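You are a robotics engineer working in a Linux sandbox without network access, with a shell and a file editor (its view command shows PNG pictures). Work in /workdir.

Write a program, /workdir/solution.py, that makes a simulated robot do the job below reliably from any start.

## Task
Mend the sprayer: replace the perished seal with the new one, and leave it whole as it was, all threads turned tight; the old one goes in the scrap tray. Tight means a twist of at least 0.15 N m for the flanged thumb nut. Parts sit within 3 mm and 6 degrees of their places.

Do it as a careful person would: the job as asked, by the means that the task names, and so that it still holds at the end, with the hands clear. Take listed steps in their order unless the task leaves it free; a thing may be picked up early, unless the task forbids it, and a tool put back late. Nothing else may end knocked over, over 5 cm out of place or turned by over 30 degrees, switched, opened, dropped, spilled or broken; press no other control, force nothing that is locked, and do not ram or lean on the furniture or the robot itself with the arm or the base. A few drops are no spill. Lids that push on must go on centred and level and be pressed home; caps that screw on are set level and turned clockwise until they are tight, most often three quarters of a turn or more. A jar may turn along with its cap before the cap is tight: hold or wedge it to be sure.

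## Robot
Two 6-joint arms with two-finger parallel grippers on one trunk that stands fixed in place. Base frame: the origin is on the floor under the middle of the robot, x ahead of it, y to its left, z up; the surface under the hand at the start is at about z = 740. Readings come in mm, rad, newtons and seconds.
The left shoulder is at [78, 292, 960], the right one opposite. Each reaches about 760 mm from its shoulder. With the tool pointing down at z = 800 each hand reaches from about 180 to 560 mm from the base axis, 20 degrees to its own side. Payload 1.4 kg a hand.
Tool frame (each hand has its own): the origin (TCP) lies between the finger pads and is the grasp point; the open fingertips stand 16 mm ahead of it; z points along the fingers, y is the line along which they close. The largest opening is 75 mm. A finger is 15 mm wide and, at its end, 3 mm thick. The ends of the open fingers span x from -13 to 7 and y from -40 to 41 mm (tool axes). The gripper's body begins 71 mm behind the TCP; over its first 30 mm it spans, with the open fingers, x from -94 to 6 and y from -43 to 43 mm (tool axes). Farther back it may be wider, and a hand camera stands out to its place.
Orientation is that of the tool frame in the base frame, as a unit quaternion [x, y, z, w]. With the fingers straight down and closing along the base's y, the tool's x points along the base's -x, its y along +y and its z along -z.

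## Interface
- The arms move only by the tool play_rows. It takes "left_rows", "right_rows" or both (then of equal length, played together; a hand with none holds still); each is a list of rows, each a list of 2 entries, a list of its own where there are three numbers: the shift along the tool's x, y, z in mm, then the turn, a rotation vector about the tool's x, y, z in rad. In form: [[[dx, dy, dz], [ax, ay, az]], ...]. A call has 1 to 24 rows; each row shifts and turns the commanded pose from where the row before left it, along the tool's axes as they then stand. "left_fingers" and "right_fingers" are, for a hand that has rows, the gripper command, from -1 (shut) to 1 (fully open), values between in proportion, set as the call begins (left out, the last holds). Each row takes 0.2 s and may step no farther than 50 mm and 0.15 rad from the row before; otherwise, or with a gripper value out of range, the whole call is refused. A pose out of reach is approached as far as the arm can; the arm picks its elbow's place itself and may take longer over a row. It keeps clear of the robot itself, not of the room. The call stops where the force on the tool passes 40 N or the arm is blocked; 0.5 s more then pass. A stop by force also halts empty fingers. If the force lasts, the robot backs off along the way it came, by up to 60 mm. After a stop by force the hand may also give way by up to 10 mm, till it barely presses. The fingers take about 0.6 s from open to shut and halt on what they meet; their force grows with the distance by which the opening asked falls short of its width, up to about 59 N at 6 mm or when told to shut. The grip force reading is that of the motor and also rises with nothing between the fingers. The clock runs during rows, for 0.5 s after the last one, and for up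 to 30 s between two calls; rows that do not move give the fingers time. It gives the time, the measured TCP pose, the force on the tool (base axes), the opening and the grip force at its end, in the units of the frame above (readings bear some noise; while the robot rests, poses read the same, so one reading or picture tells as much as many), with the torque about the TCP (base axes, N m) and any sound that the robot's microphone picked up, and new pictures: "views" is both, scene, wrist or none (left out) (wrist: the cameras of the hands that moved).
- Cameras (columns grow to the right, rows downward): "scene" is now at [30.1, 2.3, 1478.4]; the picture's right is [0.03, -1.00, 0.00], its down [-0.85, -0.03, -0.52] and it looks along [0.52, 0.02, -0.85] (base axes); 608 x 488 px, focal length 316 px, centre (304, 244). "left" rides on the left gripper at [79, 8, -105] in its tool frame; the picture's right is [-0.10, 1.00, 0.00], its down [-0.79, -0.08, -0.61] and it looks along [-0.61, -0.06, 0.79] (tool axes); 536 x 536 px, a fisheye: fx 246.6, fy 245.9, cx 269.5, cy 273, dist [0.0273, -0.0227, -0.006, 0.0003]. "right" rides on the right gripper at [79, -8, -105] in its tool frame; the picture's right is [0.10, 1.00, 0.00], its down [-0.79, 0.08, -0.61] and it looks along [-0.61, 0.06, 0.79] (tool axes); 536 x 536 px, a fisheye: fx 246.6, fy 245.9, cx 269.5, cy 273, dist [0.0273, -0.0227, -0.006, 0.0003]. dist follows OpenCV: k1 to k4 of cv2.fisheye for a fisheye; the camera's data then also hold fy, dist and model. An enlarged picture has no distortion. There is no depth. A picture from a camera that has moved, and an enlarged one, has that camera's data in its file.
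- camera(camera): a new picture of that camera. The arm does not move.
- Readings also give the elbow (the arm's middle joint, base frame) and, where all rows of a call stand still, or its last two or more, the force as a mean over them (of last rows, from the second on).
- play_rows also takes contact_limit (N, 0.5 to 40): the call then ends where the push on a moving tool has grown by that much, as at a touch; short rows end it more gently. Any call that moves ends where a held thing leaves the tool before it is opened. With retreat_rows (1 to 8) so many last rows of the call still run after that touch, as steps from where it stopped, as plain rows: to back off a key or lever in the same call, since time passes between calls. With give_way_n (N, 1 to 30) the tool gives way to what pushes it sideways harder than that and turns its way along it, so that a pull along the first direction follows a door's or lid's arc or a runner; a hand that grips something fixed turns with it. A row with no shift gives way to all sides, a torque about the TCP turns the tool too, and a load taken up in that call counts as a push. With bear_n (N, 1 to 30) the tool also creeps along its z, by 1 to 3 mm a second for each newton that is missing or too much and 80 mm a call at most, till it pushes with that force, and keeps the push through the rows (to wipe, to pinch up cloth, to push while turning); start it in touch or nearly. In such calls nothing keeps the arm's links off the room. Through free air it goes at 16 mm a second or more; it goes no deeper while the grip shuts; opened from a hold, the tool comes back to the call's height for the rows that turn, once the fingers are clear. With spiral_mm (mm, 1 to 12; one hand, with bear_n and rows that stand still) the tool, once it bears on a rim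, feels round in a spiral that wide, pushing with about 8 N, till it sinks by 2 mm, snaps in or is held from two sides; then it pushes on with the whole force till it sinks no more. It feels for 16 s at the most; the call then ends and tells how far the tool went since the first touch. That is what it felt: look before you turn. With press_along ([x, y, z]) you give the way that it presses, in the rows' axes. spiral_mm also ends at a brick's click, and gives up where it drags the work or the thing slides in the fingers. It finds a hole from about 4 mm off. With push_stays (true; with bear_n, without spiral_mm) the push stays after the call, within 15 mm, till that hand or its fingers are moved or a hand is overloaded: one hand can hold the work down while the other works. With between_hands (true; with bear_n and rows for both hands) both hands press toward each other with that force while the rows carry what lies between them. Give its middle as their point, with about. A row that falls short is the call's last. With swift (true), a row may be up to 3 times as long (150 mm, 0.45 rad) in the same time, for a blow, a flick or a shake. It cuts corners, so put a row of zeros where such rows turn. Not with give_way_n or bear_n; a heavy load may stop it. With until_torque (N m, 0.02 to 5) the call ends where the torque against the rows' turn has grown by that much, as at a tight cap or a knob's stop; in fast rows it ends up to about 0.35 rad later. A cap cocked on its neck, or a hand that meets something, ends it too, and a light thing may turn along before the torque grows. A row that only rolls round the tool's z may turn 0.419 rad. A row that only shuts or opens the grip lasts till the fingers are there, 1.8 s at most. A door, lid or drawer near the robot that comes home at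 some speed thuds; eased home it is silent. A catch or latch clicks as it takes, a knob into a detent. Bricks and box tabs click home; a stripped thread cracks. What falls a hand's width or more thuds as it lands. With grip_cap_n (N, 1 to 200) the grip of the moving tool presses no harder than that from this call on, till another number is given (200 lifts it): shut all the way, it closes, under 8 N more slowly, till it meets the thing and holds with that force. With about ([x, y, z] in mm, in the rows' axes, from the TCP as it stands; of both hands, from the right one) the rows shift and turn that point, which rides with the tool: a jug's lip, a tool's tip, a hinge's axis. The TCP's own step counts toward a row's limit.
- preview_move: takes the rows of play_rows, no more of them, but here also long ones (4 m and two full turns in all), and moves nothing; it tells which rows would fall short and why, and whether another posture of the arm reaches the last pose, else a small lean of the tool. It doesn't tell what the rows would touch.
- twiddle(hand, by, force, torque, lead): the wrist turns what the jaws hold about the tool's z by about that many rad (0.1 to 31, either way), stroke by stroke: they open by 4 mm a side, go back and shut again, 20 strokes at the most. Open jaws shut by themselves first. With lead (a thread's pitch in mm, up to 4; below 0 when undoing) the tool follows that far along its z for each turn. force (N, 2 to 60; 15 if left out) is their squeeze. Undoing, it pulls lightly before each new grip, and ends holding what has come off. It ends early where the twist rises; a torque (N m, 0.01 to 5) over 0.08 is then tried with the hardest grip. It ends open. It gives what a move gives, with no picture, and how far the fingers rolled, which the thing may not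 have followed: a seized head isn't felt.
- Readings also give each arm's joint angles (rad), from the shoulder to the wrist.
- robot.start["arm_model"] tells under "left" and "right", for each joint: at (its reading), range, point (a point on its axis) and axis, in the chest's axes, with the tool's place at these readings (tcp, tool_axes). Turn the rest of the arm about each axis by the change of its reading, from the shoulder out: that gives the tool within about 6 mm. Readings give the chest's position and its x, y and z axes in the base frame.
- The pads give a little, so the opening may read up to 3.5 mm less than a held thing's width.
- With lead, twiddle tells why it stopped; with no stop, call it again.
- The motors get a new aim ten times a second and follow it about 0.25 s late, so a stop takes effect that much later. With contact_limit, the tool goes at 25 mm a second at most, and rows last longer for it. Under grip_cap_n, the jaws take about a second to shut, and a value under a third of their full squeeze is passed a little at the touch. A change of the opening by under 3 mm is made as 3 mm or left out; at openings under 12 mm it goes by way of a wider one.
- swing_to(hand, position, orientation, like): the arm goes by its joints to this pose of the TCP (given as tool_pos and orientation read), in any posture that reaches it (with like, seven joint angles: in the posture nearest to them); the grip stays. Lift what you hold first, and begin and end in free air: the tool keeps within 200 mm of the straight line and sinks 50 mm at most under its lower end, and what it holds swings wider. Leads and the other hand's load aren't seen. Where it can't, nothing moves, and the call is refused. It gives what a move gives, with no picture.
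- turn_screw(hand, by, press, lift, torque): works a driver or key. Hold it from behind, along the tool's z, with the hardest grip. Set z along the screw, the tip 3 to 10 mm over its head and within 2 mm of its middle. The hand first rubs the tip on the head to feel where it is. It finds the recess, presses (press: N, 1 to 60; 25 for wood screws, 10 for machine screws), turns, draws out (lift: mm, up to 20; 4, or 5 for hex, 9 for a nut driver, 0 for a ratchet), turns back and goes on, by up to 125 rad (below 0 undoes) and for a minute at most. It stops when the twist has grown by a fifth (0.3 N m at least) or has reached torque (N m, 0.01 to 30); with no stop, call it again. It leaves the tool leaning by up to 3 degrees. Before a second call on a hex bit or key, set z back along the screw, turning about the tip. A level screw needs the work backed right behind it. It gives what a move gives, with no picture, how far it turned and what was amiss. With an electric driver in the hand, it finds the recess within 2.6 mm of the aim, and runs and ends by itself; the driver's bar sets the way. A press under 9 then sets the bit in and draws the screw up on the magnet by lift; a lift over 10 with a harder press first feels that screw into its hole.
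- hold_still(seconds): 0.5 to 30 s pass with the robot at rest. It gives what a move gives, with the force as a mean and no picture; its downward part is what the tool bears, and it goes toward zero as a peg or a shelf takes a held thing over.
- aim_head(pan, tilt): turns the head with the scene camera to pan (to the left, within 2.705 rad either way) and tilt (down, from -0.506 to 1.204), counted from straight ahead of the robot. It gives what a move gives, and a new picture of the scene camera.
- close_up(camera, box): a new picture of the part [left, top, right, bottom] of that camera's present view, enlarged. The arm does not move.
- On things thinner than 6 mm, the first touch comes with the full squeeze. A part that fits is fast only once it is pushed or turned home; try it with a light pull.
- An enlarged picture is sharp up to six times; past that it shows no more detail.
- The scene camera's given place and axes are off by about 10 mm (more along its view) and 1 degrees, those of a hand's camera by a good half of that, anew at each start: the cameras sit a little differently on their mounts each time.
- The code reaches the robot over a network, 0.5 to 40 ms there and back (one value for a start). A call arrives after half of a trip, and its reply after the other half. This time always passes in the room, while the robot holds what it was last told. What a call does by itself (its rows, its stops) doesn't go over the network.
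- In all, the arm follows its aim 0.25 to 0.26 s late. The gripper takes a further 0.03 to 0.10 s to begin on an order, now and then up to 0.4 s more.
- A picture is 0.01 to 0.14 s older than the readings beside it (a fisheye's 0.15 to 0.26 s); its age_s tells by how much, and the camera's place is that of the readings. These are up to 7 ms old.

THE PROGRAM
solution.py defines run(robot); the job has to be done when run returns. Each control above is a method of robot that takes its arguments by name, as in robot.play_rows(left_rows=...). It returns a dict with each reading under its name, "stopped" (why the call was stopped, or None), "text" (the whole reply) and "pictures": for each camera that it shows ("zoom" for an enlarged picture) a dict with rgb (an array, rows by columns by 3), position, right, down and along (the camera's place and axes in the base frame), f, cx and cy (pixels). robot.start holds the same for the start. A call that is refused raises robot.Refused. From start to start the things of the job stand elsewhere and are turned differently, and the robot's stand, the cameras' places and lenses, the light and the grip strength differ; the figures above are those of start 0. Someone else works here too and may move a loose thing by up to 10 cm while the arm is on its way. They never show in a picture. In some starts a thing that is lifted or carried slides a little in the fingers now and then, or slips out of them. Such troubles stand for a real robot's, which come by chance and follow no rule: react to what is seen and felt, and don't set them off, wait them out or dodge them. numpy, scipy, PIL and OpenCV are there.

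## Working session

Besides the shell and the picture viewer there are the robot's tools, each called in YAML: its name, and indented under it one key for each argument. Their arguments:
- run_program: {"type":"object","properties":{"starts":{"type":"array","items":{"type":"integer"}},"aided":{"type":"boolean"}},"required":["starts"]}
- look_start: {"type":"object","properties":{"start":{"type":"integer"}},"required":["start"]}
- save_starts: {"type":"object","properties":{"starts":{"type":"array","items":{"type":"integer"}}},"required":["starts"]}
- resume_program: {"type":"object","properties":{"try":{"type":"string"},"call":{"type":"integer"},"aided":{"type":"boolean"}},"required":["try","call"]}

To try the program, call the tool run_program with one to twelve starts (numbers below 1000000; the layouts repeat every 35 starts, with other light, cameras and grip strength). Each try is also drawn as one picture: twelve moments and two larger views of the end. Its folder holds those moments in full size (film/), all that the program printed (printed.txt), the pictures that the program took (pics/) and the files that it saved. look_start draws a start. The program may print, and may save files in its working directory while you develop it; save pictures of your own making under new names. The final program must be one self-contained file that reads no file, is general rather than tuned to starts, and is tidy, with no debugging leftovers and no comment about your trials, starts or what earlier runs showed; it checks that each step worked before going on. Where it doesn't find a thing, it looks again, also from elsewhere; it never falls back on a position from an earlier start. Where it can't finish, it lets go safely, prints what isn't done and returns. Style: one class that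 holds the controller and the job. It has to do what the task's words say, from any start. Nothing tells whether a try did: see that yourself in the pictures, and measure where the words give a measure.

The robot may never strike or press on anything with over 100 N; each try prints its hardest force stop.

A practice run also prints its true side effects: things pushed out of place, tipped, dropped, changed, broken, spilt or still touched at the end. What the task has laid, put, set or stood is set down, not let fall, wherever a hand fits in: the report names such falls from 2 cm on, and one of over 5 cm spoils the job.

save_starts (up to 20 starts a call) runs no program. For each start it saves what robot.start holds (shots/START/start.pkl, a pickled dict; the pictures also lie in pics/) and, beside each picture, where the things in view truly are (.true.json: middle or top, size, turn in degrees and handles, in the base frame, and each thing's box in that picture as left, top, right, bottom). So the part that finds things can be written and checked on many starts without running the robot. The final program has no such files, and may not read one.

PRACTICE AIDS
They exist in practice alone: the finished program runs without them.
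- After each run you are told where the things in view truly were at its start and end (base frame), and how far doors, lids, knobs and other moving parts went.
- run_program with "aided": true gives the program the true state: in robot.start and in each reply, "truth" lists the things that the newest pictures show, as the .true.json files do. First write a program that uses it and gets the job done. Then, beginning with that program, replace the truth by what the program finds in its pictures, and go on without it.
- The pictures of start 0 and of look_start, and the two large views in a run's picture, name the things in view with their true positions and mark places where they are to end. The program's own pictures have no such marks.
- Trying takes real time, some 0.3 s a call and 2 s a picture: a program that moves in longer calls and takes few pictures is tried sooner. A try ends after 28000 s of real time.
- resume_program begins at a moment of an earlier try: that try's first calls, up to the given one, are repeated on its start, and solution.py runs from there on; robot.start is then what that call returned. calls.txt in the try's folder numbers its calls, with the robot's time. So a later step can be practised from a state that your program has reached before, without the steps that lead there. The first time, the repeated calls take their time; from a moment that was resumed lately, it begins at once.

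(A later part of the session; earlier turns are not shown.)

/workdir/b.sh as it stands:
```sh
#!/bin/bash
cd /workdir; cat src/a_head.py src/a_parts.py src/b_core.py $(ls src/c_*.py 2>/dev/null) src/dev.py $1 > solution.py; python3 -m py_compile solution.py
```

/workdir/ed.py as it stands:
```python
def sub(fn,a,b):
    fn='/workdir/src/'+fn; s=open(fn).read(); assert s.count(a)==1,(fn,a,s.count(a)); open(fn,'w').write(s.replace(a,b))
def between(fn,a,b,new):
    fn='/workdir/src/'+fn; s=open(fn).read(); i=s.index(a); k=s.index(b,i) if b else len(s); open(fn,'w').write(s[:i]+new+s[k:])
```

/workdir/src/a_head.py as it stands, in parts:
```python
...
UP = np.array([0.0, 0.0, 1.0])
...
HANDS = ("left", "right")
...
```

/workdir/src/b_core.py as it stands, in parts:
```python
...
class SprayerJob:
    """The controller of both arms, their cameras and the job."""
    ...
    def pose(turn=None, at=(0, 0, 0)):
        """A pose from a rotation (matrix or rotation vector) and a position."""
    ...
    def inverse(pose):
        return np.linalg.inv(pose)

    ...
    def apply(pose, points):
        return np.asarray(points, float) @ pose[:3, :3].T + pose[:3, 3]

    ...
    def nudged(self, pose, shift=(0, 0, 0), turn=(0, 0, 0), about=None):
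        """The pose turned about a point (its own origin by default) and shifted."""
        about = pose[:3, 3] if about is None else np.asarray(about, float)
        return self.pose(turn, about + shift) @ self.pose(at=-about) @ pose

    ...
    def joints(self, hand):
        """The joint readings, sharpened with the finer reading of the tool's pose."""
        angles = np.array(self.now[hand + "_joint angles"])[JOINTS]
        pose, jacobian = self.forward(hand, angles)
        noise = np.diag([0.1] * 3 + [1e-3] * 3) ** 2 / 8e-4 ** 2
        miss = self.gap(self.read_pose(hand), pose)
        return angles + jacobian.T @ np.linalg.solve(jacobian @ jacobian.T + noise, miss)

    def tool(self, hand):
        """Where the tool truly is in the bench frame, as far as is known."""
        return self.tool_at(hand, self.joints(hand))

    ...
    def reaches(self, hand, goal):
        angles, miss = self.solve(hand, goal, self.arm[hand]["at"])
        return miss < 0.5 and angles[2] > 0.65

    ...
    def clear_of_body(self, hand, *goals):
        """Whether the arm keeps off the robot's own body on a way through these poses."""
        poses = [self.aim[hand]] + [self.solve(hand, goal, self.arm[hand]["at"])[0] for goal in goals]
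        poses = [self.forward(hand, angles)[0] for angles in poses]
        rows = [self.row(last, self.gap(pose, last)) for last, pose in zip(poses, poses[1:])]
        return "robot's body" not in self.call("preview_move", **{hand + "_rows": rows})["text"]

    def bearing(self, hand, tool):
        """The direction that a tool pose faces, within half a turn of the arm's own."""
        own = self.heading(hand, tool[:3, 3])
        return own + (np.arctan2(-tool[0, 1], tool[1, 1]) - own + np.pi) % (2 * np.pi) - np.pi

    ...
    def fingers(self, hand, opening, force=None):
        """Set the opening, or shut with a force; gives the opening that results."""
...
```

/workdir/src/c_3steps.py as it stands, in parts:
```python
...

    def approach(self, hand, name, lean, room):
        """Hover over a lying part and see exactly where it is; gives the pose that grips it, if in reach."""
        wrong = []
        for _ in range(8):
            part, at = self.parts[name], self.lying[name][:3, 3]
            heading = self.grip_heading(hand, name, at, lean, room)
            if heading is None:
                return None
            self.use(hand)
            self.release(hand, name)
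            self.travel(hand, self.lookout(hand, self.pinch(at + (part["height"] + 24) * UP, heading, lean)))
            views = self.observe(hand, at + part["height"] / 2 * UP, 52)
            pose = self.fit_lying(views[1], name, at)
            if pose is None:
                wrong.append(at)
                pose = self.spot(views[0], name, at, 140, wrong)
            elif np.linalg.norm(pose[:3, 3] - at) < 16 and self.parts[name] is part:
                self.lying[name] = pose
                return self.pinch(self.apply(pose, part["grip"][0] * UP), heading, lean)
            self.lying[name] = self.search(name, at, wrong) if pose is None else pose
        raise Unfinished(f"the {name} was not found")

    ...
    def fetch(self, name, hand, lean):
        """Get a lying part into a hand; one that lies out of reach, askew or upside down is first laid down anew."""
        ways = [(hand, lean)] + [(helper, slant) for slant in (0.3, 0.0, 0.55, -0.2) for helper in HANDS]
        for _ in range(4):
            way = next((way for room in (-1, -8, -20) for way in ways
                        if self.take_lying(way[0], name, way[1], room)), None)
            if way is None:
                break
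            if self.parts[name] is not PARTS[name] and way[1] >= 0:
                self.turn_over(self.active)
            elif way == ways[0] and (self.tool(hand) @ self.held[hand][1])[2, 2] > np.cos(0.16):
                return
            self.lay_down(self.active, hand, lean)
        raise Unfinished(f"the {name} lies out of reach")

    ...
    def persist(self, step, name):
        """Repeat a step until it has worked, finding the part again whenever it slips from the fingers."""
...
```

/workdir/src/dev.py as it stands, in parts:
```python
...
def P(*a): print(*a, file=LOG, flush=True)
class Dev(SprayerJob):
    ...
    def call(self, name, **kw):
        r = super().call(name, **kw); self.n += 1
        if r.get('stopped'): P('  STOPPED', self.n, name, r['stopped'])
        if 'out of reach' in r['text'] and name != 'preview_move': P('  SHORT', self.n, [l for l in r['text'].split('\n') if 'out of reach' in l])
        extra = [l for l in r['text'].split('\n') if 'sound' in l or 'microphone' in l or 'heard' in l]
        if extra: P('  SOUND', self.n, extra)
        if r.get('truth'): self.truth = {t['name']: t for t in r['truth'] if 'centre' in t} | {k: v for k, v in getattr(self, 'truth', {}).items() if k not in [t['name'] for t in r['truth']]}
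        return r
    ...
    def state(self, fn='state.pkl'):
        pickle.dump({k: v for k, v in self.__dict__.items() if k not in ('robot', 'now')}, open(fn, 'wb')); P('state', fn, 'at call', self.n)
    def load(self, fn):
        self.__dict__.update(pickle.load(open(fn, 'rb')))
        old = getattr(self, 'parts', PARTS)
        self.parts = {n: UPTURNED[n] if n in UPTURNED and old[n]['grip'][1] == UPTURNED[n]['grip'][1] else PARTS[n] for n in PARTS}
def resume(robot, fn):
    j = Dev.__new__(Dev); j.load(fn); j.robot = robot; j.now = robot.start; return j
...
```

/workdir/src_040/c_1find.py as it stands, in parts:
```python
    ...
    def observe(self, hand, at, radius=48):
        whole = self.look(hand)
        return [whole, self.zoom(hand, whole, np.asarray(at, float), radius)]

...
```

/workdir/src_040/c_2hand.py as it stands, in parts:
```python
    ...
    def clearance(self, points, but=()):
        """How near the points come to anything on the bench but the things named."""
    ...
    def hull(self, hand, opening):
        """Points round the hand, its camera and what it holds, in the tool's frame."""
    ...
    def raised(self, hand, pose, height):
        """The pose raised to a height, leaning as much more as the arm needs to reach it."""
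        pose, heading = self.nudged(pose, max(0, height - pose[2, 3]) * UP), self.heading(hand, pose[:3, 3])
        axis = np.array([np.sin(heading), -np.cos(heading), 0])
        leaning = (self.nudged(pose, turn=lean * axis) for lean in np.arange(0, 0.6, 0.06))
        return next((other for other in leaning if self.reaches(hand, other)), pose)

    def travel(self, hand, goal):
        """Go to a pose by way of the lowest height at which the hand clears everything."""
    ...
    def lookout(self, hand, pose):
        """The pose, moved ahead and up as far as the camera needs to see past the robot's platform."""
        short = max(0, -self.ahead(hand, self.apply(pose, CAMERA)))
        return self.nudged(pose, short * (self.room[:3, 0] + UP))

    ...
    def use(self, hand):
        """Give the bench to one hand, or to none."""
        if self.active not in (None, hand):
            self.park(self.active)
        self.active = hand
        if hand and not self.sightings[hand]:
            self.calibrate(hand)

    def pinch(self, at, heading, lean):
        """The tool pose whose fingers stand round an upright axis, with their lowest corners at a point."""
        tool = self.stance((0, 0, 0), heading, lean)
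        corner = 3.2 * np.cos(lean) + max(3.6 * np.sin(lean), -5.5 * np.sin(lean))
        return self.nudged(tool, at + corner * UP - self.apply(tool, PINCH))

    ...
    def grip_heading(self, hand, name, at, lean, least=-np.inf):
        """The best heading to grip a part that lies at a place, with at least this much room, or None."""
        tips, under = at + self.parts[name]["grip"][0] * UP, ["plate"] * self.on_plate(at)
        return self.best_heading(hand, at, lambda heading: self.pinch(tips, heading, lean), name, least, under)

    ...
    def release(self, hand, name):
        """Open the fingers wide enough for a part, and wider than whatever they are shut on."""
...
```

```bash
cd /workdir && grep -a -B6 -A6 'SOUND' runs/041_start1054/dbg.txt | cut -c1-200; cat > e25.py <<'EOF'

def _tv(self,hand,goal):
    P('   travel',hand,goal[:3,3],'head %.2f'%self.bearing(hand,goal),'lean %.2f'%np.arccos(-goal[2,2]),'from',self.tool(hand)[:3,3])
    try: return SprayerJob.travel(self,hand,goal)
    except Unfinished: P(traceback.format_exc()); raise
Dev.travel=_tv
def run(robot):
    j=resume(robot,'/workdir/runs/041_start1054/st0385_mount_part.pkl'); j.n=402
    for h in HANDS: j.aim[h]=j.joints(h)
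    j.lying['ring']=j.pose(at=(-100,-160,0))
    try:
        j.persist(j.mount_part,'ring')
    except Exception:
        P(traceback.format_exc())
    j.state()
EOF
./b.sh e25.py
```

```text
   [131] stand l True n1 q0.88 [-3.55 -1.1   0.95 -0.    0.04 -0.01] trim [-0.73  0.39  0.33]
[126-131 t259.9] sight_on_stem ring -> [-0.0, -0.0, 114.0]
[135 t267.4] fingers 0 25 l [ -1.39   0.62 120.67] lag [-8. -3.  6. -5. -4. -4.] F [-0.4, -0.2, 1.3] T [0.01, 0.01, -0.03] w 57.2 21.4
   [138] fit ring q0.90 (array([  0.49,  -0.88, 154.14]), array([-0.72, -0.18])) guess [ -0.19   0.74 154.65] true [0.0, 0.0, 154.0] tilt 0 yaw -90.0
[135-138 t269.6] lift_off ring 106.04 . -> True
  STOPPED 147 play_rows stopped in row 13 (left hand): the held thing left the tool; the commanded pose is now the measured one
  SOUND 147 ['heard: thud']
[148 t276.0] LOCATE ring l [-103.84   36.13  184.65] lag [ 1. -0.  0. -0.  1.  1.] F [-0.2, 0.0, 0.6] T [-0.01, 0.0, -0.05] w 74.4 0.1
    true [0.0, 0.0, 154.0] tilt 0 yaw -90.0
[150-150 t276.0] spot . ring [-104.39, 32.85, 4.0] . -> [-140.1, 34.9, 4.0]
   located False [-140.1    34.91    4.  ] true [0.0, 0.0, 154.0] tilt 0 yaw -90.0
state st0150_remove.pkl at call 150
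[150-150 t276.0] remove ring -> True
```

resume_program:
  try: "040_start1054"
  call: 402
  aided: true

```text
start 1054: the program ran to its end; ended at 635 s after 108 calls; force stops 0; side effects: none; picture: runs/042_start1054/film.png
truly, at the start (base frame, mm): new seal middle [405.0, 295.0, 753.0], turned 142.0 degrees; gauze strainer middle [365.0, 11.0, 838.0], turned -90.0 degrees; spray face middle [365.0, 11.0, 854.0], turned -90.0 degrees; bumper ring middle [365.0, 11.0, 859.0], turned -90.0 degrees; flanged thumb nut middle [365.0, 11.0, 874.0], turned -90.0 degrees; perished seal middle [365.0, 11.0, 827.0], turned -90.0 degrees; scrap tray top [320.0, -251.0, 744.0], turned 113.0 degrees; spray valve stand middle [365.0, -10.0, 809.0], turned -90.0 degrees; scrap tray middle [320.0, -251.0, 755.0], turned -67.0 degrees; yellow spares board middle [369.0, 273.0, 744.0], turned -93.0 degrees; leaflet middle [613.0, -74.0, 873.0], turned -78.0 degrees
truly, at the end (base frame, mm): new seal middle [365.0, 10.0, 827.0], turned 96.0 degrees; gauze strainer middle [365.0, 11.0, 838.0], turned -88.0 degrees; spray face middle [365.0, 11.0, 854.0], turned -88.0 degrees; bumper ring middle [196.0, -206.0, 745.0], turned -119.0 degrees; flanged thumb nut middle [265.0, -76.0, 750.0], turned -146.0 degrees; perished seal middle [318.0, -254.0, 749.0], turned -125.0 degrees; scrap tray top [320.0, -251.0, 744.0], turned 113.0 degrees; scrap tray middle [320.0, -251.0, 755.0], turned -67.0 degrees; yellow spares board middle [369.0, 272.0, 744.0], turned -93.0 degrees; wash jet middle [452.0, 500.0, 763.0], turned 90.0 degrees; drive jet middle [452.0, 560.0, 763.0], turned 90.0 degrees; wash jet middle [514.0, 500.0, 763.0], turned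 90.0 degrees; green water glass middle [402.0, -684.0, 784.0], turned 90.0 degrees; drive jet middle [514.0, 560.0, 763.0], turned 90.0 degrees; blue jet board middle [545.0, 530.0, 749.0], turned -90.0 degrees; wash jet middle [576.0, 500.0, 763.0], turned 90.0 degrees
```

```bash
cd /workdir && cat runs/042_start1054/dbg.txt | cut -c1-220
```

```text
state st0402_mount_part.pkl at call 402
choose left 0.18 [-2.13  0.87] -0.73 stem [363.91  12.06 740.  ]
   travel left [-100.59 -158.79   50.76] head -1.12 lean 0.18 from [-124.92 -147.33   56.99]
   [407] fit ring q0.17 None guess [-100. -160.    0.] true [-169.0, -217.0, 0.0] tilt 0 yaw -119.0
   [407] fit ring q0.22 None guess [-100. -160.    5.] true [-169.0, -217.0, 0.0] tilt 0 yaw -119.0
[407-407 t571.3] spot . ring [-100.0, -160.0, 0.0] . . -> [-166.8, -220.0, 4.0]
[402-407 t571.3] take_lying left ring 0.18 . -> False
[407-414 t571.3] take_lying left ring 0.3 . -> False
   travel left [-95.39 394.06 259.82] head 0.01 lean 0.00 from [-103.7  -158.17   45.29]
   travel right [ -80.22 -219.71  144.19] head -0.29 lean 0.30 from [ -78.71 -427.93  260.47]
   [423] fit ring q0.77 (array([-171.15, -221.42,    0.34]), array([1.28, 0.01])) guess [-166.81 -220.      4.  ] true [-169.0, -217.0, 0.0] tilt 0 yaw -119.0
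  SHORT 424 ["right hand out of reach, approached as far as the arm can: row 10 (row 10: the arm would meet the robot's body; short by 13.0 mm and 0.0 rad)"]
  SHORT 425 ["right hand out of reach, approached as far as the arm can: row 1 (row 1: the arm would meet the robot's body; short by 4.0 mm and 0.0 rad)"]
  SHORT 426 ["right hand out of reach, approached as far as the arm can: row 2 (row 2: the arm would meet the robot's body; short by 5.0 mm and 0.0 rad)"]
[414-439 t593.8] take_lying right ring 0.3 . -> False
[439-439 t593.8] take_lying left ring 0.0 . -> False
[439-448 t593.8] take_lying right ring 0.0 . -> False
   travel right [ -83.04 -426.34  260.98] head -0.00 lean 0.00 from [-151.55 -220.55   57.96]
   travel left [-111.42 -217.36  114.24] head -0.84 lean 0.55 from [-94.02 394.39 257.44]
   [460] fit ring q0.94 (array([-167.55, -222.35,    5.7 ]), array([-0.  ,  0.47])) guess [-171.15 -221.42    0.34] true [-169.0, -217.0, 0.0] tilt 0 yaw -119.0
  SHORT 461 ["left hand out of reach, approached as far as the arm can: row 4 (row 4: the arm would meet the robot's body; short by 10.0 mm and 0.0 rad)"]
  SHORT 462 ["left hand out of reach, approached as far as the arm can: row 2 (row 2: the arm would meet the robot's body; short by 7.0 mm and 0.0 rad)"]
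  SHORT 463 ["left hand out of reach, approached as far as the arm can: row 1 (row 1: the arm would meet the robot's body; short by 6.0 mm and 0.0 rad)"]
[448-471 t610.7] take_lying left ring 0.55 . -> False
   travel left [-95.39 394.06 259.82] head 0.01 lean 0.00 from [-134.41 -215.43   81.6 ]
   travel right [ -65.44 -221.25  163.72] head -0.30 lean 0.55 from [ -84.79 -428.64  259.49]
   [481] fit ring q0.77 (array([-170.52, -221.16,    1.59]), array([ 0.37, -0.54])) guess [-167.55 -222.35    5.7 ] true [-169.0, -217.0, 0.0] tilt 0 yaw -119.0
  SHORT 482 ["right hand out of reach, approached as far as the arm can: row 9 (row 9: the arm would meet the robot's body; short by 8.0 mm and 0.0 rad)"]
  SHORT 483 ["right hand out of reach, approached as far as the arm can: row 2 (row 2: the arm would meet the robot's body; short by 4.0 mm and 0.0 rad)"]
  SHORT 484 ["right hand out of reach, approached as far as the arm can: row 1 (row 1: the arm would meet the robot's body; short by 3.0 mm and 0.0 rad)"]
[471-492 t627.6] take_lying right ring 0.55 . -> False
[492-492 t627.6] take_lying left ring -0.2 . -> False
[492-496 t627.6] take_lying right ring -0.2 . -> False
[496-496 t627.6] take_lying left ring 0.18 . -> False
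   travel right [ -83.04 -426.34  260.98] head -0.00 lean 0.00 from [-134.16 -220.35   80.99]
   travel left [ -94.01 -220.51  131.61] head -0.39 lean 0.30 from [-101.85  394.04  260.57]
Traceback (most recent call last):
  File "solution.py", line 1603, in _tv
    try: return SprayerJob.travel(self,hand,goal)
                ~~~~~~~~~~~~~~~~~^^^^^^^^^^^^^^^^
  File "solution.py", line 882, in travel
    if self.move(hand, *ends, goal):
       ~~~~~~~~~^^^^^^^^^^^^^^^^^^^
  File "solution.py", line 324, in move
    if self.follow(hand, path[1:], free):
       ~~~~~~~~~~~^^^^^^^^^^^^^^^^^^^^^^
  File "solution.py", line 280, in follow
    raise Unfinished(f"a place is out of the {hand} arm's reach")
<run_path>.Unfinished: a place is out of the left arm's reach

state st0506_mount_part.pkl at call 506
choose left 0.27 [-2.13  0.87] -0.73 stem [363.91  12.06 740.  ]
   travel left [ -96.18 -220.65  129.08] head -0.39 lean 0.27 from [-101.85  394.04  260.57]
Traceback (most recent call last):
  File "solution.py", line 1603, in _tv
    try: return SprayerJob.travel(self,hand,goal)
                ~~~~~~~~~~~~~~~~~^^^^^^^^^^^^^^^^
  File "solution.py", line 882, in travel
    if self.move(hand, *ends, goal):
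       ~~~~~~~~~^^^^^^^^^^^^^^^^^^^
  File "solution.py", line 324, in move
    if self.follow(hand, path[1:], free):
       ~~~~~~~~~~~^^^^^^^^^^^^^^^^^^^^^^
  File "solution.py", line 280, in follow
    raise Unfinished(f"a place is out of the {hand} arm's reach")
<run_path>.Unfinished: a place is out of the left arm's reach

state st0508_mount_part.pkl at call 508
choose left 0.27 [-2.13  0.87] -0.73 stem [363.91  12.06 740.  ]
   travel left [ -96.18 -220.65  129.08] head -0.39 lean 0.27 from [-101.85  394.04  260.57]
Traceback (most recent call last):
  File "solution.py", line 1603, in _tv
    try: return SprayerJob.travel(self,hand,goal)
                ~~~~~~~~~~~~~~~~~^^^^^^^^^^^^^^^^
  File "solution.py", line 882, in travel
    if self.move(hand, *ends, goal):
       ~~~~~~~~~^^^^^^^^^^^^^^^^^^^
  File "solution.py", line 324, in move
    if self.follow(hand, path[1:], free):
       ~~~~~~~~~~~^^^^^^^^^^^^^^^^^^^^^^
  File "solution.py", line 280, in follow
    raise Unfinished(f"a place is out of the {hand} arm's reach")
<run_path>.Unfinished: a place is out of the left arm's reach

Traceback (most recent call last):
  File "solution.py", line 1611, in run
    j.persist(j.mount_part,'ring')
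    ~~~~~~~~~^^^^^^^^^^^^^^^^^^^^^
  File "solution.py", line 1467, in persist
    if step(name):
       ~~~~^^^^^^
  File "solution.py", line 1573, in g
    t=time.process_time(); n=self.n; r=f(self,*a,**k)
                                       ~^^^^^^^^^^^^^
  File "solution.py", line 1456, in mount_part
    self.fetch(name, self.hand, self.lean)
    ~~~~~~~~~~^^^^^^^^^^^^^^^^^^^^^^^^^^^^
  File "solution.py", line 1573, in g
    t=time.process_time(); n=self.n; r=f(self,*a,**k)
                                       ~^^^^^^^^^^^^^
  File "solution.py", line 1216, in fetch
    way = next((way for room in (-1, -8, -20) for way in ways
  File "solution.py", line 1217, in <genexpr>
    if self.take_lying(way[0], name, way[1], room)), None)
       ~~~~~~~~~~~~~~~^^^^^^^^^^^^^^^^^^^^^^^^^^^^
  File "solution.py", line 1573, in g
    t=time.process_time(); n=self.n; r=f(self,*a,**k)
                                       ~^^^^^^^^^^^^^
  File "solution.py", line 1094, in take_lying
    tool = self.approach(hand, name, lean, room)
  File "solution.py", line 1079, in approach
    self.travel(hand, self.lookout(hand, self.pinch(at + (part["height"] + 24) * UP, heading, lean)))
    ~~~~~~~~~~~^^^^^^^^^^^^^^^^^^^^^^^^^^^^^^^^^^^^^^^^^^^^^^^^^^^^^^^^^^^^^^^^^^^^^^^^^^^^^^^^^^^^^^
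  File "solution.py", line 1603, in _tv
    try: return SprayerJob.travel(self,hand,goal)
                ~~~~~~~~~~~~~~~~~^^^^^^^^^^^^^^^^
  File "solution.py", line 882, in travel
    if self.move(hand, *ends, goal):
       ~~~~~~~~~^^^^^^^^^^^^^^^^^^^
  File "solution.py", line 324, in move
    if self.follow(hand, path[1:], free):
       ~~~~~~~~~~~^^^^^^^^^^^^^^^^^^^^^^
  File "solution.py", line 280, in follow
    raise Unfinished(f"a place is out of the {hand} arm's reach")
<run_path>.Unfinished: a place is out of the left arm's reach

state state.pkl at call 510
```

```bash
cd /workdir && cat > e26.py <<'EOF'

class Probe(Dev):
    def call(self,name,**kw):
        r=super().call(name,**kw)
        if name=='preview_move': self.last=r['text']
        return r
def run(robot):
    j=Probe.__new__(Probe); j.load('/workdir/runs/041_start1054/st0385_mount_part.pkl'); j.robot=robot; j.now=robot.start; j.n=402
    for h in HANDS: j.aim[h]=j.joints(h)
    at=np.array([-169,-220,0.]); j.lying['ring']=j.pose(at=at); h='right'
    j.use(h); j.fingers(h,75); fw=j.room[:3,0]
    for lean in (0.55,0.3,0.15,0,-0.1,-0.2):
        for hd in (-0.6,-0.3,0,0.3,0.6,0.9):
            tool=j.pinch(at+2.5*UP,hd,lean); room=j.clearance(j.apply(tool,j.hull(h,75)),('ring',))
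            out=[]
            for back,down in ((10,8),(0,0),(-10,0),(-20,0)):
                poses=j.nudged(tool,70*UP),j.nudged(tool,-back*fw-down*UP)
                aloft=[j.raised(h,p,170) for p in (j.tool(h),tool)]
                ok=j.clear_of_body(h,*aloft,*poses); out.append(ok)
                if back==10: txt=j.last
            P(lean,hd,'room %.0f'%room,'reach',[bool(j.reaches(h,p)) for p in poses],out,txt.replace('\n',' | ')[:330])
EOF
./b.sh e26.py
```

```text
(no output)
```

resume_program:
  try: "040_start1054"
  call: 402
  aided: true

```text
start 1054: the program ran to its end; ended at 580 s after 148 calls; force stops 0; side effects: none; picture: runs/043_start1054/film.png
truly, at the start (base frame, mm): new seal middle [405.0, 295.0, 753.0], turned 142.0 degrees; gauze strainer middle [365.0, 11.0, 838.0], turned -90.0 degrees; spray face middle [365.0, 11.0, 854.0], turned -90.0 degrees; bumper ring middle [365.0, 11.0, 859.0], turned -90.0 degrees; flanged thumb nut middle [365.0, 11.0, 874.0], turned -90.0 degrees; perished seal middle [365.0, 11.0, 827.0], turned -90.0 degrees; scrap tray top [320.0, -251.0, 744.0], turned 113.0 degrees; spray valve stand middle [365.0, -10.0, 809.0], turned -90.0 degrees; scrap tray middle [320.0, -251.0, 755.0], turned -67.0 degrees; yellow spares board middle [369.0, 273.0, 744.0], turned -93.0 degrees; leaflet middle [613.0, -74.0, 873.0], turned -78.0 degrees
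truly, at the end (base frame, mm): new seal middle [365.0, 10.0, 827.0], turned 96.0 degrees; gauze strainer middle [365.0, 11.0, 838.0], turned -88.0 degrees; spray face middle [365.0, 11.0, 854.0], turned -88.0 degrees; bumper ring middle [196.0, -206.0, 745.0], turned -119.0 degrees; flanged thumb nut middle [265.0, -76.0, 750.0], turned -146.0 degrees; perished seal middle [318.0, -254.0, 749.0], turned -125.0 degrees; scrap tray top [320.0, -251.0, 744.0], turned 113.0 degrees; yellow spares board middle [369.0, 272.0, 744.0], turned -93.0 degrees; scrap tray middle [320.0, -251.0, 755.0], turned -67.0 degrees; wash jet middle [452.0, 500.0, 763.0], turned 90.0 degrees; drive jet middle [452.0, 560.0, 763.0], turned 90.0 degrees; wash jet middle [514.0, 500.0, 763.0], turned 90.0 degrees; green water glass middle [402.0, -684.0, 784.0], turned 90.0 degrees; drive jet middle [514.0, 560.0, 763.0], turned 90.0 degrees; blue jet board middle [545.0, 530.0, 749.0], turned -90.0 degrees; wash jet middle [576.0, 500.0, 763.0], turned 90.0 degrees
```

```bash
cd /workdir && cat runs/043_start1054/dbg.txt | cut -c1-400
```

```text
0.55 -0.6 room 18 reach [True, True] [False, False, False, False] right hand would fall short: row 3, 4 (row 3: the arm would meet the robot's body; short by 33.0 mm and 0.0 rad; no clear posture reaches the last pose from here)
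0.55 -0.3 room 29 reach [True, True] [False, False, False, False] right hand would fall short: row 2, 3, 4 (row 2: the arm would meet the robot's body; short by 95.0 mm and 0.227 rad; no clear posture reaches the last pose from here)
0.55 0 room 16 reach [True, False] [False, False, False, False] right hand would fall short: row 2, 3, 4 (row 2: the arm would meet the robot's body; short by 102.0 mm and 0.227 rad; no clear posture reaches the last pose from here; it does with the tool turned by [-0.035, 0.524, 0.017] rad about the base axes)
0.55 0.3 room 12 reach [True, False] [False, False, False, False] right hand would fall short: row 2, 3, 4 (row 2: the arm would meet the robot's body; short by 89.0 mm and 0.227 rad; no clear posture reaches the last pose from here; it does with the tool turned by [-0.384, 0.262, -0.227] rad about the base axes)
0.55 0.6 room -0 reach [True, False] [False, False, False, False] right hand would fall short: row 2, 3, 4 (row 2: the arm would meet the robot's body; short by 59.0 mm and 0.192 rad; no clear posture reaches the last pose from here; it does with the tool turned by [-0.157, 0.209, -0.017] rad about the base axes)
0.55 0.9 room -5 reach [True, False] [False, False, False, False] right hand would fall short: row 2, 3, 4 (row 2: the arm would meet the robot's body; short by 12.0 mm and 0.052 rad; no clear posture reaches the last pose from here; it does with the tool turned by [-0.209, 0.157, -0.035] rad about the base axes)
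0.3 -0.6 room 11 reach [True, True] [False, False, False, False] right hand would fall short: row 3, 4 (row 3: the arm would meet the robot's body; short by 23.0 mm and 0.0 rad; no clear posture reaches the last pose from here)
0.3 -0.3 room 22 reach [True, True] [False, False, False, False] right hand would fall short: row 4 (row 4: the arm would meet the robot's body; short by 73.0 mm and 0.0 rad; no clear posture reaches the last pose from here; it does with the tool turned by [0.122, 0.506, 0.0] rad about the base axes)
0.3 0 room 7 reach [True, True] [False, False, False, False] right hand would fall short: row 2, 3, 4 (row 2: the arm would meet the robot's body; short by 65.0 mm and 0.087 rad; no clear posture reaches the last pose from here; it does with the tool turned by [-0.035, 0.524, 0.0] rad about the base axes)
0.3 0.3 room 5 reach [True, True] [False, False, False, False] right hand would fall short: row 2, 3, 4 (row 2: the arm would meet the robot's body; short by 68.0 mm and 0.122 rad; no clear posture reaches the last pose from here; it does with the tool turned by [-0.192, 0.489, -0.017] rad about the base axes)
0.3 0.6 room -3 reach [True, True] [False, False, False, False] right hand would fall short: row 2, 3, 4 (row 2: the arm would meet the robot's body; short by 42.0 mm and 0.122 rad; no clear posture reaches the last pose from here)
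0.3 0.9 room -4 reach [True, True] [False, False, False, False] right hand would fall short: row 3, 4 (row 3: the arm would meet the robot's body; short by 42.0 mm and 0.0 rad; no clear posture reaches the last pose from here)
0.15 -0.6 room 7 reach [True, True] [False, False, False, False] right hand would fall short: row 3, 4 (row 3: the arm would meet the robot's body; short by 15.0 mm and 0.0 rad; no clear posture reaches the last pose from here; it does with the tool turned by [-0.14, 0.506, -0.07] rad about the base axes)
0.15 -0.3 room 19 reach [True, True] [False, False, False, False] right hand would fall short: row 4 (row 4: the arm would meet the robot's body; short by 54.0 mm and 0.0 rad; no clear posture reaches the last pose from here; it does with the tool turned by [0.052, 0.262, 0.0] rad about the base axes)
0.15 0 room 3 reach [True, True] [False, False, False, False] right hand would fall short: row 4 (row 4: the arm would meet the robot's body; short by 53.0 mm and 0.0 rad; no clear posture reaches the last pose from here; it does with the tool turned by [-0.017, 0.262, 0.0] rad about the base axes)
0.15 0.3 room -0 reach [True, True] [False, False, False, False] right hand would fall short: row 2, 3, 4 (row 2: the arm would meet the robot's body; short by 31.0 mm and 0.052 rad; no clear posture reaches the last pose from here; it does with the tool turned by [-0.471, 0.209, -0.07] rad about the base axes)
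0.15 0.6 room -5 reach [True, True] [False, False, False, False] right hand would fall short: row 2, 3, 4 (row 2: the arm would meet the robot's body; short by 19.0 mm and 0.052 rad; no clear posture reaches the last pose from here)
0.15 0.9 room -4 reach [True, True] [False, False, False, False] right hand would fall short: row 3, 4 (row 3: the arm would meet the robot's body; short by 42.0 mm and 0.0 rad; no clear posture reaches the last pose from here)
0 -0.6 room 5 reach [True, True] [False, False, False, True] right hand would fall short: row 4 (row 4: the arm would meet the robot's body; short by 79.0 mm and 0.0 rad; no clear posture reaches the last pose from here; it does with the tool turned by [-0.14, 0.506, 0.0] rad about the base axes)
0 -0.3 room 13 reach [True, True] [False, True, True, True] right hand would fall short: row 4 (row 4: the arm would meet the robot's body; short by 19.0 mm and 0.0 rad; no clear posture reaches the last pose from here; it does with the tool turned by [-0.14, 0.227, 0.0] rad about the base axes)
0 0 room 0 reach [True, True] [False, False, True, True] right hand would fall short: row 4 (row 4: the arm would meet the robot's body; short by 25.0 mm and 0.0 rad; no clear posture reaches the last pose from here; it does with the tool turned by [-0.192, 0.175, 0.0] rad about the base axes)
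0 0.3 room -7 reach [True, True] [False, False, False, False] right hand would fall short: row 3, 4 (row 3: the arm would meet the robot's body; short by 45.0 mm and 0.0 rad; no clear posture reaches the last pose from here; it does with the tool turned by [-0.105, 0.244, 0.0] rad about the base axes)
0 0.6 room -7 reach [True, True] [False, False, False, False] right hand would fall short: row 3, 4 (row 3: the arm would meet the robot's body; short by 41.0 mm and 0.0 rad; no clear posture reaches the last pose from here; it does with the tool turned by [-0.524, 0.052, -0.017] rad about the base axes)
0 0.9 room -7 reach [True, True] [False, False, False, False] right hand would fall short: row 3, 4 (row 3: the arm would meet the robot's body; short by 42.0 mm and 0.0 rad; no clear posture reaches the last pose from here)
-0.1 -0.6 room 3 reach [True, True] [False, True, True, True] right hand would fall short: row 4 (row 4: the arm would meet the robot's body; short by 65.0 mm and 0.0 rad; no clear posture reaches the last pose from here; it does with the tool turned by [-0.07, 0.244, 0.017] rad about the base axes)
-0.1 -0.3 room 3 reach [True, True] [True, True, True, True] every row is in reach
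-0.1 0 room -1 reach [True, True] [True, True, True, True] every row is in reach
-0.1 0.3 room -11 reach [True, True] [True, True, True, True] every row is in reach
-0.1 0.6 room -11 reach [True, True] [False, False, False, True] right hand would fall short: row 4 (row 4: the arm would meet the robot's body; short by 77.0 mm and 0.0 rad; no clear posture reaches the last pose from here; it does with the tool turned by [0.017, 0.262, -0.017] rad about the base axes)
-0.1 0.9 room -9 reach [True, True] [False, False, False, False] right hand would fall short: row 3, 4 (row 3: the arm would meet the robot's body; short by 44.0 mm and 0.0 rad; no clear posture reaches the last pose from here; it does with the tool turned by [-0.105, 0.506, -0.035] rad about the base axes)
-0.2 -0.6 room -6 reach [True, True] [False, True, True, True] right hand would fall short: row 4 (row 4: the arm would meet the robot's body; short by 35.0 mm and 0.0 rad; no clear posture reaches the last pose from here; it does with the tool turned by [-0.227, 0.122, 0.035] rad about the base axes)
-0.2 -0.3 room -6 reach [True, True] [True, True, True, True] every row is in reach
-0.2 0 room -6 reach [True, True] [True, True, True, True] every row is in reach
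-0.2 0.3 room -15 reach [True, True] [True, True, True, True] every row is in reach
-0.2 0.6 room -15 reach [True, True] [False, True, True, True] right hand would fall short: row 4 (row 4: the arm would meet the robot's body; short by 63.0 mm and 0.0 rad; no clear posture reaches the last pose from here; it does with the tool turned by [-0.175, 0.209, 0.0] rad about the base axes)
-0.2 0.9 room -10 reach [True, True] [False, False, False, False] right hand would fall short: row 3, 4 (row 3: the arm would meet the robot's body; short by 48.0 mm and 0.0 rad; no clear posture reaches the last pose from here; it does with the tool turned by [-0.105, 0.506, -0.07] rad about the base axes)
```

```bash
cd /workdir && python3 - <<'EOF'
from ed import *
sub('c_2hand.py','''        return self.nudged(pose, short * (self.room[:3, 0] + UP))''','''        return self.raised(hand, self.nudged(pose, short * self.room[:3, 0]), pose[2, 3] + short)''')
between('c_3steps.py','    def approach(self','            views = self.observe(hand, at + part["height"] / 2 * UP, 52)','''    def hover(self, hand, name, lean, room):
        """Bring a hand over a lying part; gives its heading there, or None if it cannot grip it that way."""
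        at = self.lying[name][:3, 3]
        heading = self.grip_heading(hand, name, at, lean, room)
        if heading is not None and self.active != hand:
            self.use(hand)  # a preview tells the whole truth only with the other arm out of the way
            heading = self.grip_heading(hand, name, at, lean, room)
        if heading is not None:
            self.release(hand, name)
            above = self.pinch(at + (self.parts[name]["height"] + 24) * UP, heading, lean)
            with suppress(Unfinished):
                self.travel(hand, self.lookout(hand, above))
                return heading
        return None

    def approach(self, hand, name, lean, room):
        """Hover over a lying part and see exactly where it is; gives the pose that grips it, if in reach."""
        wrong = []
        for _ in range(8):
            part, at = self.parts[name], self.lying[name][:3, 3]
            heading = self.hover(hand, name, lean, room)
            if heading is None:
                return None
''')
sub('c_3steps.py','for slant in (0.3, 0.0, 0.55, -0.2)','for slant in (0.3, 0.0, 0.55, -0.12, -0.25)')
EOF
cat ed.py; grep -n -A42 "def hover" src/c_3steps.py
```

```text
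def sub(fn,a,b):
    fn='/workdir/src/'+fn; s=open(fn).read(); assert s.count(a)==1,(fn,a,s.count(a)); open(fn,'w').write(s.replace(a,b))
def between(fn,a,b,new):
    fn='/workdir/src/'+fn; s=open(fn).read(); i=s.index(a); k=s.index(b,i) if b else len(s); open(fn,'w').write(s[:i]+new+s[k:])
77:    def hover(self, hand, name, lean, room):
78-        """Bring a hand over a lying part; gives its heading there, or None if it cannot grip it that way."""
79-        at = self.lying[name][:3, 3]
80-        heading = self.grip_heading(hand, name, at, lean, room)
81-        if heading is not None and self.active != hand:
82-            self.use(hand)  # a preview tells the whole truth only with the other arm out of the way
83-            heading = self.grip_heading(hand, name, at, lean, room)
84-        if heading is not None:
85-            self.release(hand, name)
86-            above = self.pinch(at + (self.parts[name]["height"] + 24) * UP, heading, lean)
87-            with suppress(Unfinished):
88-                self.travel(hand, self.lookout(hand, above))
89-                return heading
90-        return None
91-
92-    def approach(self, hand, name, lean, room):
93-        """Hover over a lying part and see exactly where it is; gives the pose that grips it, if in reach."""
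94-        wrong = []
95-        for _ in range(8):
96-            part, at = self.parts[name], self.lying[name][:3, 3]
97-            heading = self.hover(hand, name, lean, room)
98-            if heading is None:
99-                return None
100-            views = self.observe(hand, at + part["height"] / 2 * UP, 52)
101-            pose = self.fit_lying(views[1], name, at)
102-            if pose is None:
103-                wrong.append(at)
104-                pose = self.spot(views[0], name, at, 140, wrong)
105-            elif np.linalg.norm(pose[:3, 3] - at) < 16 and self.parts[name] is part:
106-                self.lying[name] = pose
107-                return self.pinch(self.apply(pose, part["grip"][0] * UP), heading, lean)
108-            self.lying[name] = self.search(name, at, wrong) if pose is None else pose
109-        raise Unfinished(f"the {name} was not found")
110-
111-    def take_lying(self, hand, name, lean, room):
112-        """Pick a part up from where it lies; tells whether the hand reaches it with this much room."""
113-        for _ in range(4):
114-            tool = self.approach(hand, name, lean, room)
115-            if tool is None:
116-                return False
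117-            self.settle(hand, self.nudged(tool, (self.parts[name]["height"] + 2) * UP), 1.5, tries=2)
118-            if self.settle(hand, tool, 1.0, speed=10, tries=4) and self.grip(hand, name):
119-                self.held[hand] = name, self.inverse(self.tool(hand)) @ self.lying[name]
```

```bash
cd /workdir && python3 - <<'EOF'
from ed import *
sub('c_3steps.py','''        heading = self.grip_heading(hand, name, at, lean, room)
        if heading is not None and self.active != hand:
            self.use(hand)  # a preview tells the whole truth only with the other arm out of the way
            heading = self.grip_heading(hand, name, at, lean, room)
''','''        if self.grip_heading(hand, name, at, lean, room) is None:
            return None
        self.use(hand)  # a preview names one hindrance only, so ask again with the other arm out of the way
        heading = self.grip_heading(hand, name, at, lean, room)
''')
EOF
cat e25.py > e27.py; cat >> e27.py <<'EOF'
    j.use(None); j.lying={}; S=j.inverse(j.room)[:3,3]
    for h in HANDS: j.fingers(h,66)
    for y in range(-400,501,90):
        row=[]
        for x in (180,192,205,220,240):
            at=np.array([x-S[0],y-S[1],0.]); n=j.n
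            way=next((f'{h[0]}{l}' for l in (0.0,-0.12,-0.25,0.3) for h in (HANDS if y>0 else HANDS[::-1]) if j.grip_heading(h,'strainer',at,l,-1) is not None),'---')
            row.append(way)
        P(y,row)
EOF
./b.sh e27.py
```

```text
(no output)
```

resume_program:
  try: "040_start1054"
  call: 402
  aided: true

```text
start 1054: the program ran to its end; ended at 728 s after 1040 calls; force stops 0; side effects: none; picture: runs/044_start1054/film.png
truly, at the start (base frame, mm): new seal middle [405.0, 295.0, 753.0], turned 142.0 degrees; gauze strainer middle [365.0, 11.0, 838.0], turned -90.0 degrees; spray face middle [365.0, 11.0, 854.0], turned -90.0 degrees; bumper ring middle [365.0, 11.0, 859.0], turned -90.0 degrees; flanged thumb nut middle [365.0, 11.0, 874.0], turned -90.0 degrees; perished seal middle [365.0, 11.0, 827.0], turned -90.0 degrees; scrap tray top [320.0, -251.0, 744.0], turned 113.0 degrees; spray valve stand middle [365.0, -10.0, 809.0], turned -90.0 degrees; scrap tray middle [320.0, -251.0, 755.0], turned -67.0 degrees; yellow spares board middle [369.0, 273.0, 744.0], turned -93.0 degrees; leaflet middle [613.0, -74.0, 873.0], turned -78.0 degrees
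truly, at the end (base frame, mm): new seal middle [365.0, 10.0, 827.0], turned 96.0 degrees; gauze strainer middle [365.0, 11.0, 838.0], turned -88.0 degrees; spray face middle [364.0, 11.0, 854.0], turned -88.0 degrees; bumper ring middle [364.0, 11.0, 859.0], turned 31.0 degrees; flanged thumb nut middle [265.0, -76.0, 750.0], turned -146.0 degrees; perished seal middle [318.0, -254.0, 749.0], turned -125.0 degrees; scrap tray top [320.0, -251.0, 744.0], turned 113.0 degrees; scrap tray middle [320.0, -251.0, 755.0], turned -67.0 degrees; yellow spares board middle [369.0, 272.0, 744.0], turned -93.0 degrees; wash jet middle [452.0, 500.0, 763.0], turned 90.0 degrees; drive jet middle [452.0, 560.0, 763.0], turned 90.0 degrees; wash jet middle [514.0, 500.0, 763.0], turned 90.0 degrees; green water glass middle [402.0, -684.0, 784.0], turned 90.0 degrees; drive jet middle [514.0, 560.0, 763.0], turned 90.0 degrees; blue jet board middle [545.0, 530.0, 749.0], turned -90.0 degrees; wash jet middle [576.0, 500.0, 763.0], turned 90.0 degrees
```

```bash
cd /workdir && cat runs/044_start1054/dbg.txt | cut -c1-200
```

```text
state st0402_mount_part.pkl at call 402
choose left 0.18 [-2.13  0.87] -0.73 stem [363.91  12.06 740.  ]
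   travel left [-100.59 -158.79   50.76] head -1.12 lean 0.18 from [-124.83 -147.32   56.9 ]
   [408] fit ring q0.15 None guess [-100. -160.    0.] true [-169.0, -217.0, 0.0] tilt 0 yaw -119.0
   [408] fit ring q0.22 None guess [-100. -160.    5.] true [-169.0, -217.0, 0.0] tilt 0 yaw -119.0
[408-408 t571.2] spot . ring [-100.0, -160.0, 0.0] . . -> [-167.0, -220.8, 4.0]
[402-408 t571.2] take_lying left ring 0.18 . -> False
[408-415 t571.2] take_lying left ring 0.3 . -> False
   travel left [-95.39 394.06 259.82] head 0.01 lean 0.00 from [-103.63 -157.75   45.42]
[415-432 t583.3] take_lying right ring 0.3 . -> False
[432-432 t583.3] take_lying left ring 0.0 . -> False
[432-440 t583.3] take_lying right ring 0.0 . -> False
[440-449 t583.3] take_lying left ring 0.55 . -> False
[449-457 t583.3] take_lying right ring 0.55 . -> False
[457-457 t583.3] take_lying left ring -0.12 . -> False
   travel right [-119.3  -221.81   99.91] head -0.29 lean 0.12 from [ -78.75 -427.85  260.43]
   [470] fit ring q0.88 (array([-173.78, -219.63,    0.42]), array([1.01, 0.64])) guess [-167.03 -220.81    4.  ] true [-169.0, -217.0, 0.0] tilt 0 yaw -119.0
[474 t599.5] fingers 0 25 r [-172.81 -220.36   18.15] lag [  7.  -2.   2. -10.  -3.   7.] F [0.7, -0.6, 0.7] T [0.04, -0.05, 0.02] w 32.2 21.2
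   [477] fit ring q0.95 (array([-119.74, -222.18,   75.37]), array([0.63, 0.19])) guess [-118.69 -222.04   75.92] true [-116.0, -220.0, 75.0] tilt 1 yaw -119.0
[457-477 t603.5] take_lying right ring -0.12 . -> True
   travel right [-119.68   11.67   36.32] head 1.51 lean 0.10 from [-117.99 -222.81   93.67]
[488-492 t616.5] lower right . . -> 1.9
[485-494 t619.4] set_down right [-120.0, 10.0, 0.0] 1.51 -> True
   [496] fit ring q0.92 (array([-121.04,    9.67,    1.87]), array([ 0.37, -0.15])) guess [-121.14    9.96    0.  ] true [-119.0, 9.0, 0.0] tilt 0 yaw -16.0
   travel right [ -83.04 -426.34  260.98] head -0.00 lean 0.00 from [-119.79   11.86   49.33]
   travel left [-121.06   11.01   52.63] head -1.55 lean 0.18 from [-94.33 392.67 256.88]
   [506] fit ring q0.97 (array([-119.42,    5.61,   -0.69]), array([0.12, 0.38])) guess [-121.04    9.67    1.87] true [-119.0, 9.0, 0.0] tilt 0 yaw -16.0
[510 t641.6] fingers 0 25 l [-120.24    7.29   17.59] lag [-1. -4.  3. -3. -2. -1.] F [0.1, -0.2, 2.6] T [-0.01, 0.09, -0.07] w 32.8 21.0
   [513] fit ring q0.88 (array([-120.57,    7.2 ,   18.58]), array([ 1.23, -0.14])) guess [-119.88    7.89   17.38] true [-120.0, 10.0, 18.0] tilt 1 yaw -15.0
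[496-513 t643.4] take_lying left ring 0.18 . -> True
[402-513 t643.4] fetch ring left 0.18 -> None
   travel left [ -1.94   1.3  178.07] head -0.73 lean 0.17 from [-120.57    9.46   35.66]
   [517] fit ring q0.92 (array([ -1.57,   0.8 , 158.26]), array([ 0.24, -0.01])) guess [ -1.92   0.89 158.73] true [-5.0, -1.0, 159.0] tilt 0 yaw 31.0
   [517] stand l True n13 q0.84 [-1.85 -2.52  0.27 -0.09 -0.06 -0.09] trim [ 0.01 -0.78 -0.47]
   [523] fit ring q0.93 (array([ -1.08,  -0.28, 128.6 ]), array([-1.11, -0.44])) guess [ -0.38  -0.38 128.28] true [0.0, 2.0, 128.0] tilt 1 yaw 31.0
   [523] stand l True n13 q0.84 [ 1.59  2.33 -0.35  0.03  0.05  0.01] trim [ 1.22  1.16 -0.64]
[513-526 t675.9] thread_on -> True
[526-530 t679.6] lower left . -> -0.5
[513-530 t679.6] put_on ring -> None
   travel left [ -1.     0.9  162.76] head -0.73 lean 0.18 from [ -0.8    0.6  133.38]
   [534] fit ring q0.90 (array([ -0.16,  -0.68, 114.44]), array([-0.17,  0.09])) guess [  0.   0. 114.] true [-1.0, 0.0, 114.0] tilt 0 yaw 31.0
   [534] stand l True n1 q0.75 [ 0.55  0.7  -0.18 -0.05 -0.01  0.01] trim [ 1.39  1.33 -0.83]
[530-534 t682.1] sight_on_stem ring -> [-0.2, 0.1, 114.3]
[530-534 t682.1] seated ring -> True
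[402-534 t682.1] mount_part ring -> True
state state.pkl at call 534
   travel left [-95.89 394.95 259.55] head 0.00 lean 0.00 from [  0.19   0.86 163.66]
-400 ['r-0.12', 'r-0.12', 'r0.0', 'r0.0', 'r0.0']
-310 ['---', 'r-0.12', 'r-0.12', 'r-0.12', 'r0.0']
-220 ['r-0.25', 'r-0.12', 'r-0.12', 'r-0.12', 'r0.0']
-130 ['r-0.12', 'l0.0', 'l0.0', 'l0.0', 'r0.0']
-40 ['l0.0', 'l0.0', 'l0.0', 'l0.0', 'r0.0']
50 ['l0.0', 'l0.0', 'l0.0', 'l0.0', 'l0.0']
140 ['l-0.12', 'l0.0', 'l0.0', 'l0.0', 'l0.0']
230 ['l-0.12', 'l-0.12', 'l0.0', 'l0.0', 'l0.0']
320 ['---', 'l-0.12', 'l0.0', 'l0.0', 'l0.0']
410 ['l-0.12', 'l0.0', 'l0.0', 'l0.0', 'l0.0']
500 ['l0.0', 'l0.0', 'l0.0', 'l0.0', 'l0.0']
```

```bash
cd /workdir && python3 - <<'EOF'
from ed import *
sub('dev.py',"        extra = [l for l","        if name == 'preview_move' and \"robot's body\" not in r['text'] and 'every row' not in r['text']: P('  PREVIEW', self.n, 'active', self.active, len(list(kw.values())[0]), r['text'])\n        extra = [l for l")
EOF
cat > e28.py <<'EOF'

def run(robot):
    j=resume(robot,'/workdir/runs/041_start1054/st0385_mount_part.pkl'); j.n=402
    for h in HANDS: j.aim[h]=j.joints(h)
    j.use(None); j.lying={}; S=j.inverse(j.room)[:3,3]
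    for h in HANDS: j.fingers(h,66)
    for y in range(-400,501,90):
        for x in (180,205,):
            at=np.array([x-S[0],y-S[1],0.]); n=j.n
            way=next((f'{h[0]}{l} {hd:.2f}' for l in (0.0,-0.12,-0.25,0.3) for h in (HANDS if y>0 else HANDS[::-1]) if (hd:=j.grip_heading(h,'strainer',at,l,-1)) is not None),'---')
            P(x,y,way)
EOF
./b.sh e28.py
```

```text
(no output)
```

resume_program:
  try: "040_start1054"
  call: 402
  aided: true

```text
start 1054: the program ran to its end; ended at 599 s after 510 calls; force stops 0; side effects: none; picture: runs/045_start1054/film.png
truly, at the start (base frame, mm): new seal middle [405.0, 295.0, 753.0], turned 142.0 degrees; gauze strainer middle [365.0, 11.0, 838.0], turned -90.0 degrees; spray face middle [365.0, 11.0, 854.0], turned -90.0 degrees; bumper ring middle [365.0, 11.0, 859.0], turned -90.0 degrees; flanged thumb nut middle [365.0, 11.0, 874.0], turned -90.0 degrees; perished seal middle [365.0, 11.0, 827.0], turned -90.0 degrees; scrap tray top [320.0, -251.0, 744.0], turned 113.0 degrees; spray valve stand middle [365.0, -10.0, 809.0], turned -90.0 degrees; scrap tray middle [320.0, -251.0, 755.0], turned -67.0 degrees; yellow spares board middle [369.0, 273.0, 744.0], turned -93.0 degrees; leaflet middle [613.0, -74.0, 873.0], turned -78.0 degrees
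truly, at the end (base frame, mm): new seal middle [365.0, 10.0, 827.0], turned 96.0 degrees; gauze strainer middle [365.0, 11.0, 838.0], turned -88.0 degrees; spray face middle [365.0, 11.0, 854.0], turned -88.0 degrees; bumper ring middle [196.0, -206.0, 745.0], turned -119.0 degrees; flanged thumb nut middle [265.0, -76.0, 750.0], turned -146.0 degrees; perished seal middle [318.0, -254.0, 749.0], turned -125.0 degrees; scrap tray top [320.0, -251.0, 744.0], turned 113.0 degrees; yellow spares board middle [369.0, 272.0, 744.0], turned -93.0 degrees; scrap tray middle [320.0, -251.0, 755.0], turned -67.0 degrees; wash jet middle [452.0, 500.0, 763.0], turned 90.0 degrees; drive jet middle [452.0, 560.0, 763.0], turned 90.0 degrees; wash jet middle [514.0, 500.0, 763.0], turned 90.0 degrees; green water glass middle [402.0, -684.0, 784.0], turned 90.0 degrees; drive jet middle [514.0, 560.0, 763.0], turned 90.0 degrees; blue jet board middle [545.0, 530.0, 749.0], turned -90.0 degrees; wash jet middle [576.0, 500.0, 763.0], turned 90.0 degrees
```

```bash
cd /workdir && cat runs/045_start1054/dbg.txt | cut -c1-300
```

```text
180 -400 r-0.12 -0.23
205 -400 r0.0 0.31
180 -310 ---
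205 -310 r-0.12 0.11
180 -220 r-0.25 0.16
205 -220 r-0.12 0.53
180 -130 r-0.12 -0.08
205 -130 l0.0 -0.47
180 -40 l0.0 0.00
205 -40 l0.0 -0.54
180 50 l0.0 -0.03
205 50 l0.0 -0.40
180 140 l0.0 0.03
205 140 l0.0 -0.48
180 230 l-0.12 0.14
205 230 l0.0 0.06
180 320 l-0.25 -0.11
205 320 l-0.12 0.16
180 410 l-0.12 0.42
205 410 l0.0 0.64
180 500 l0.0 1.00
205 500 l0.0 0.92
```

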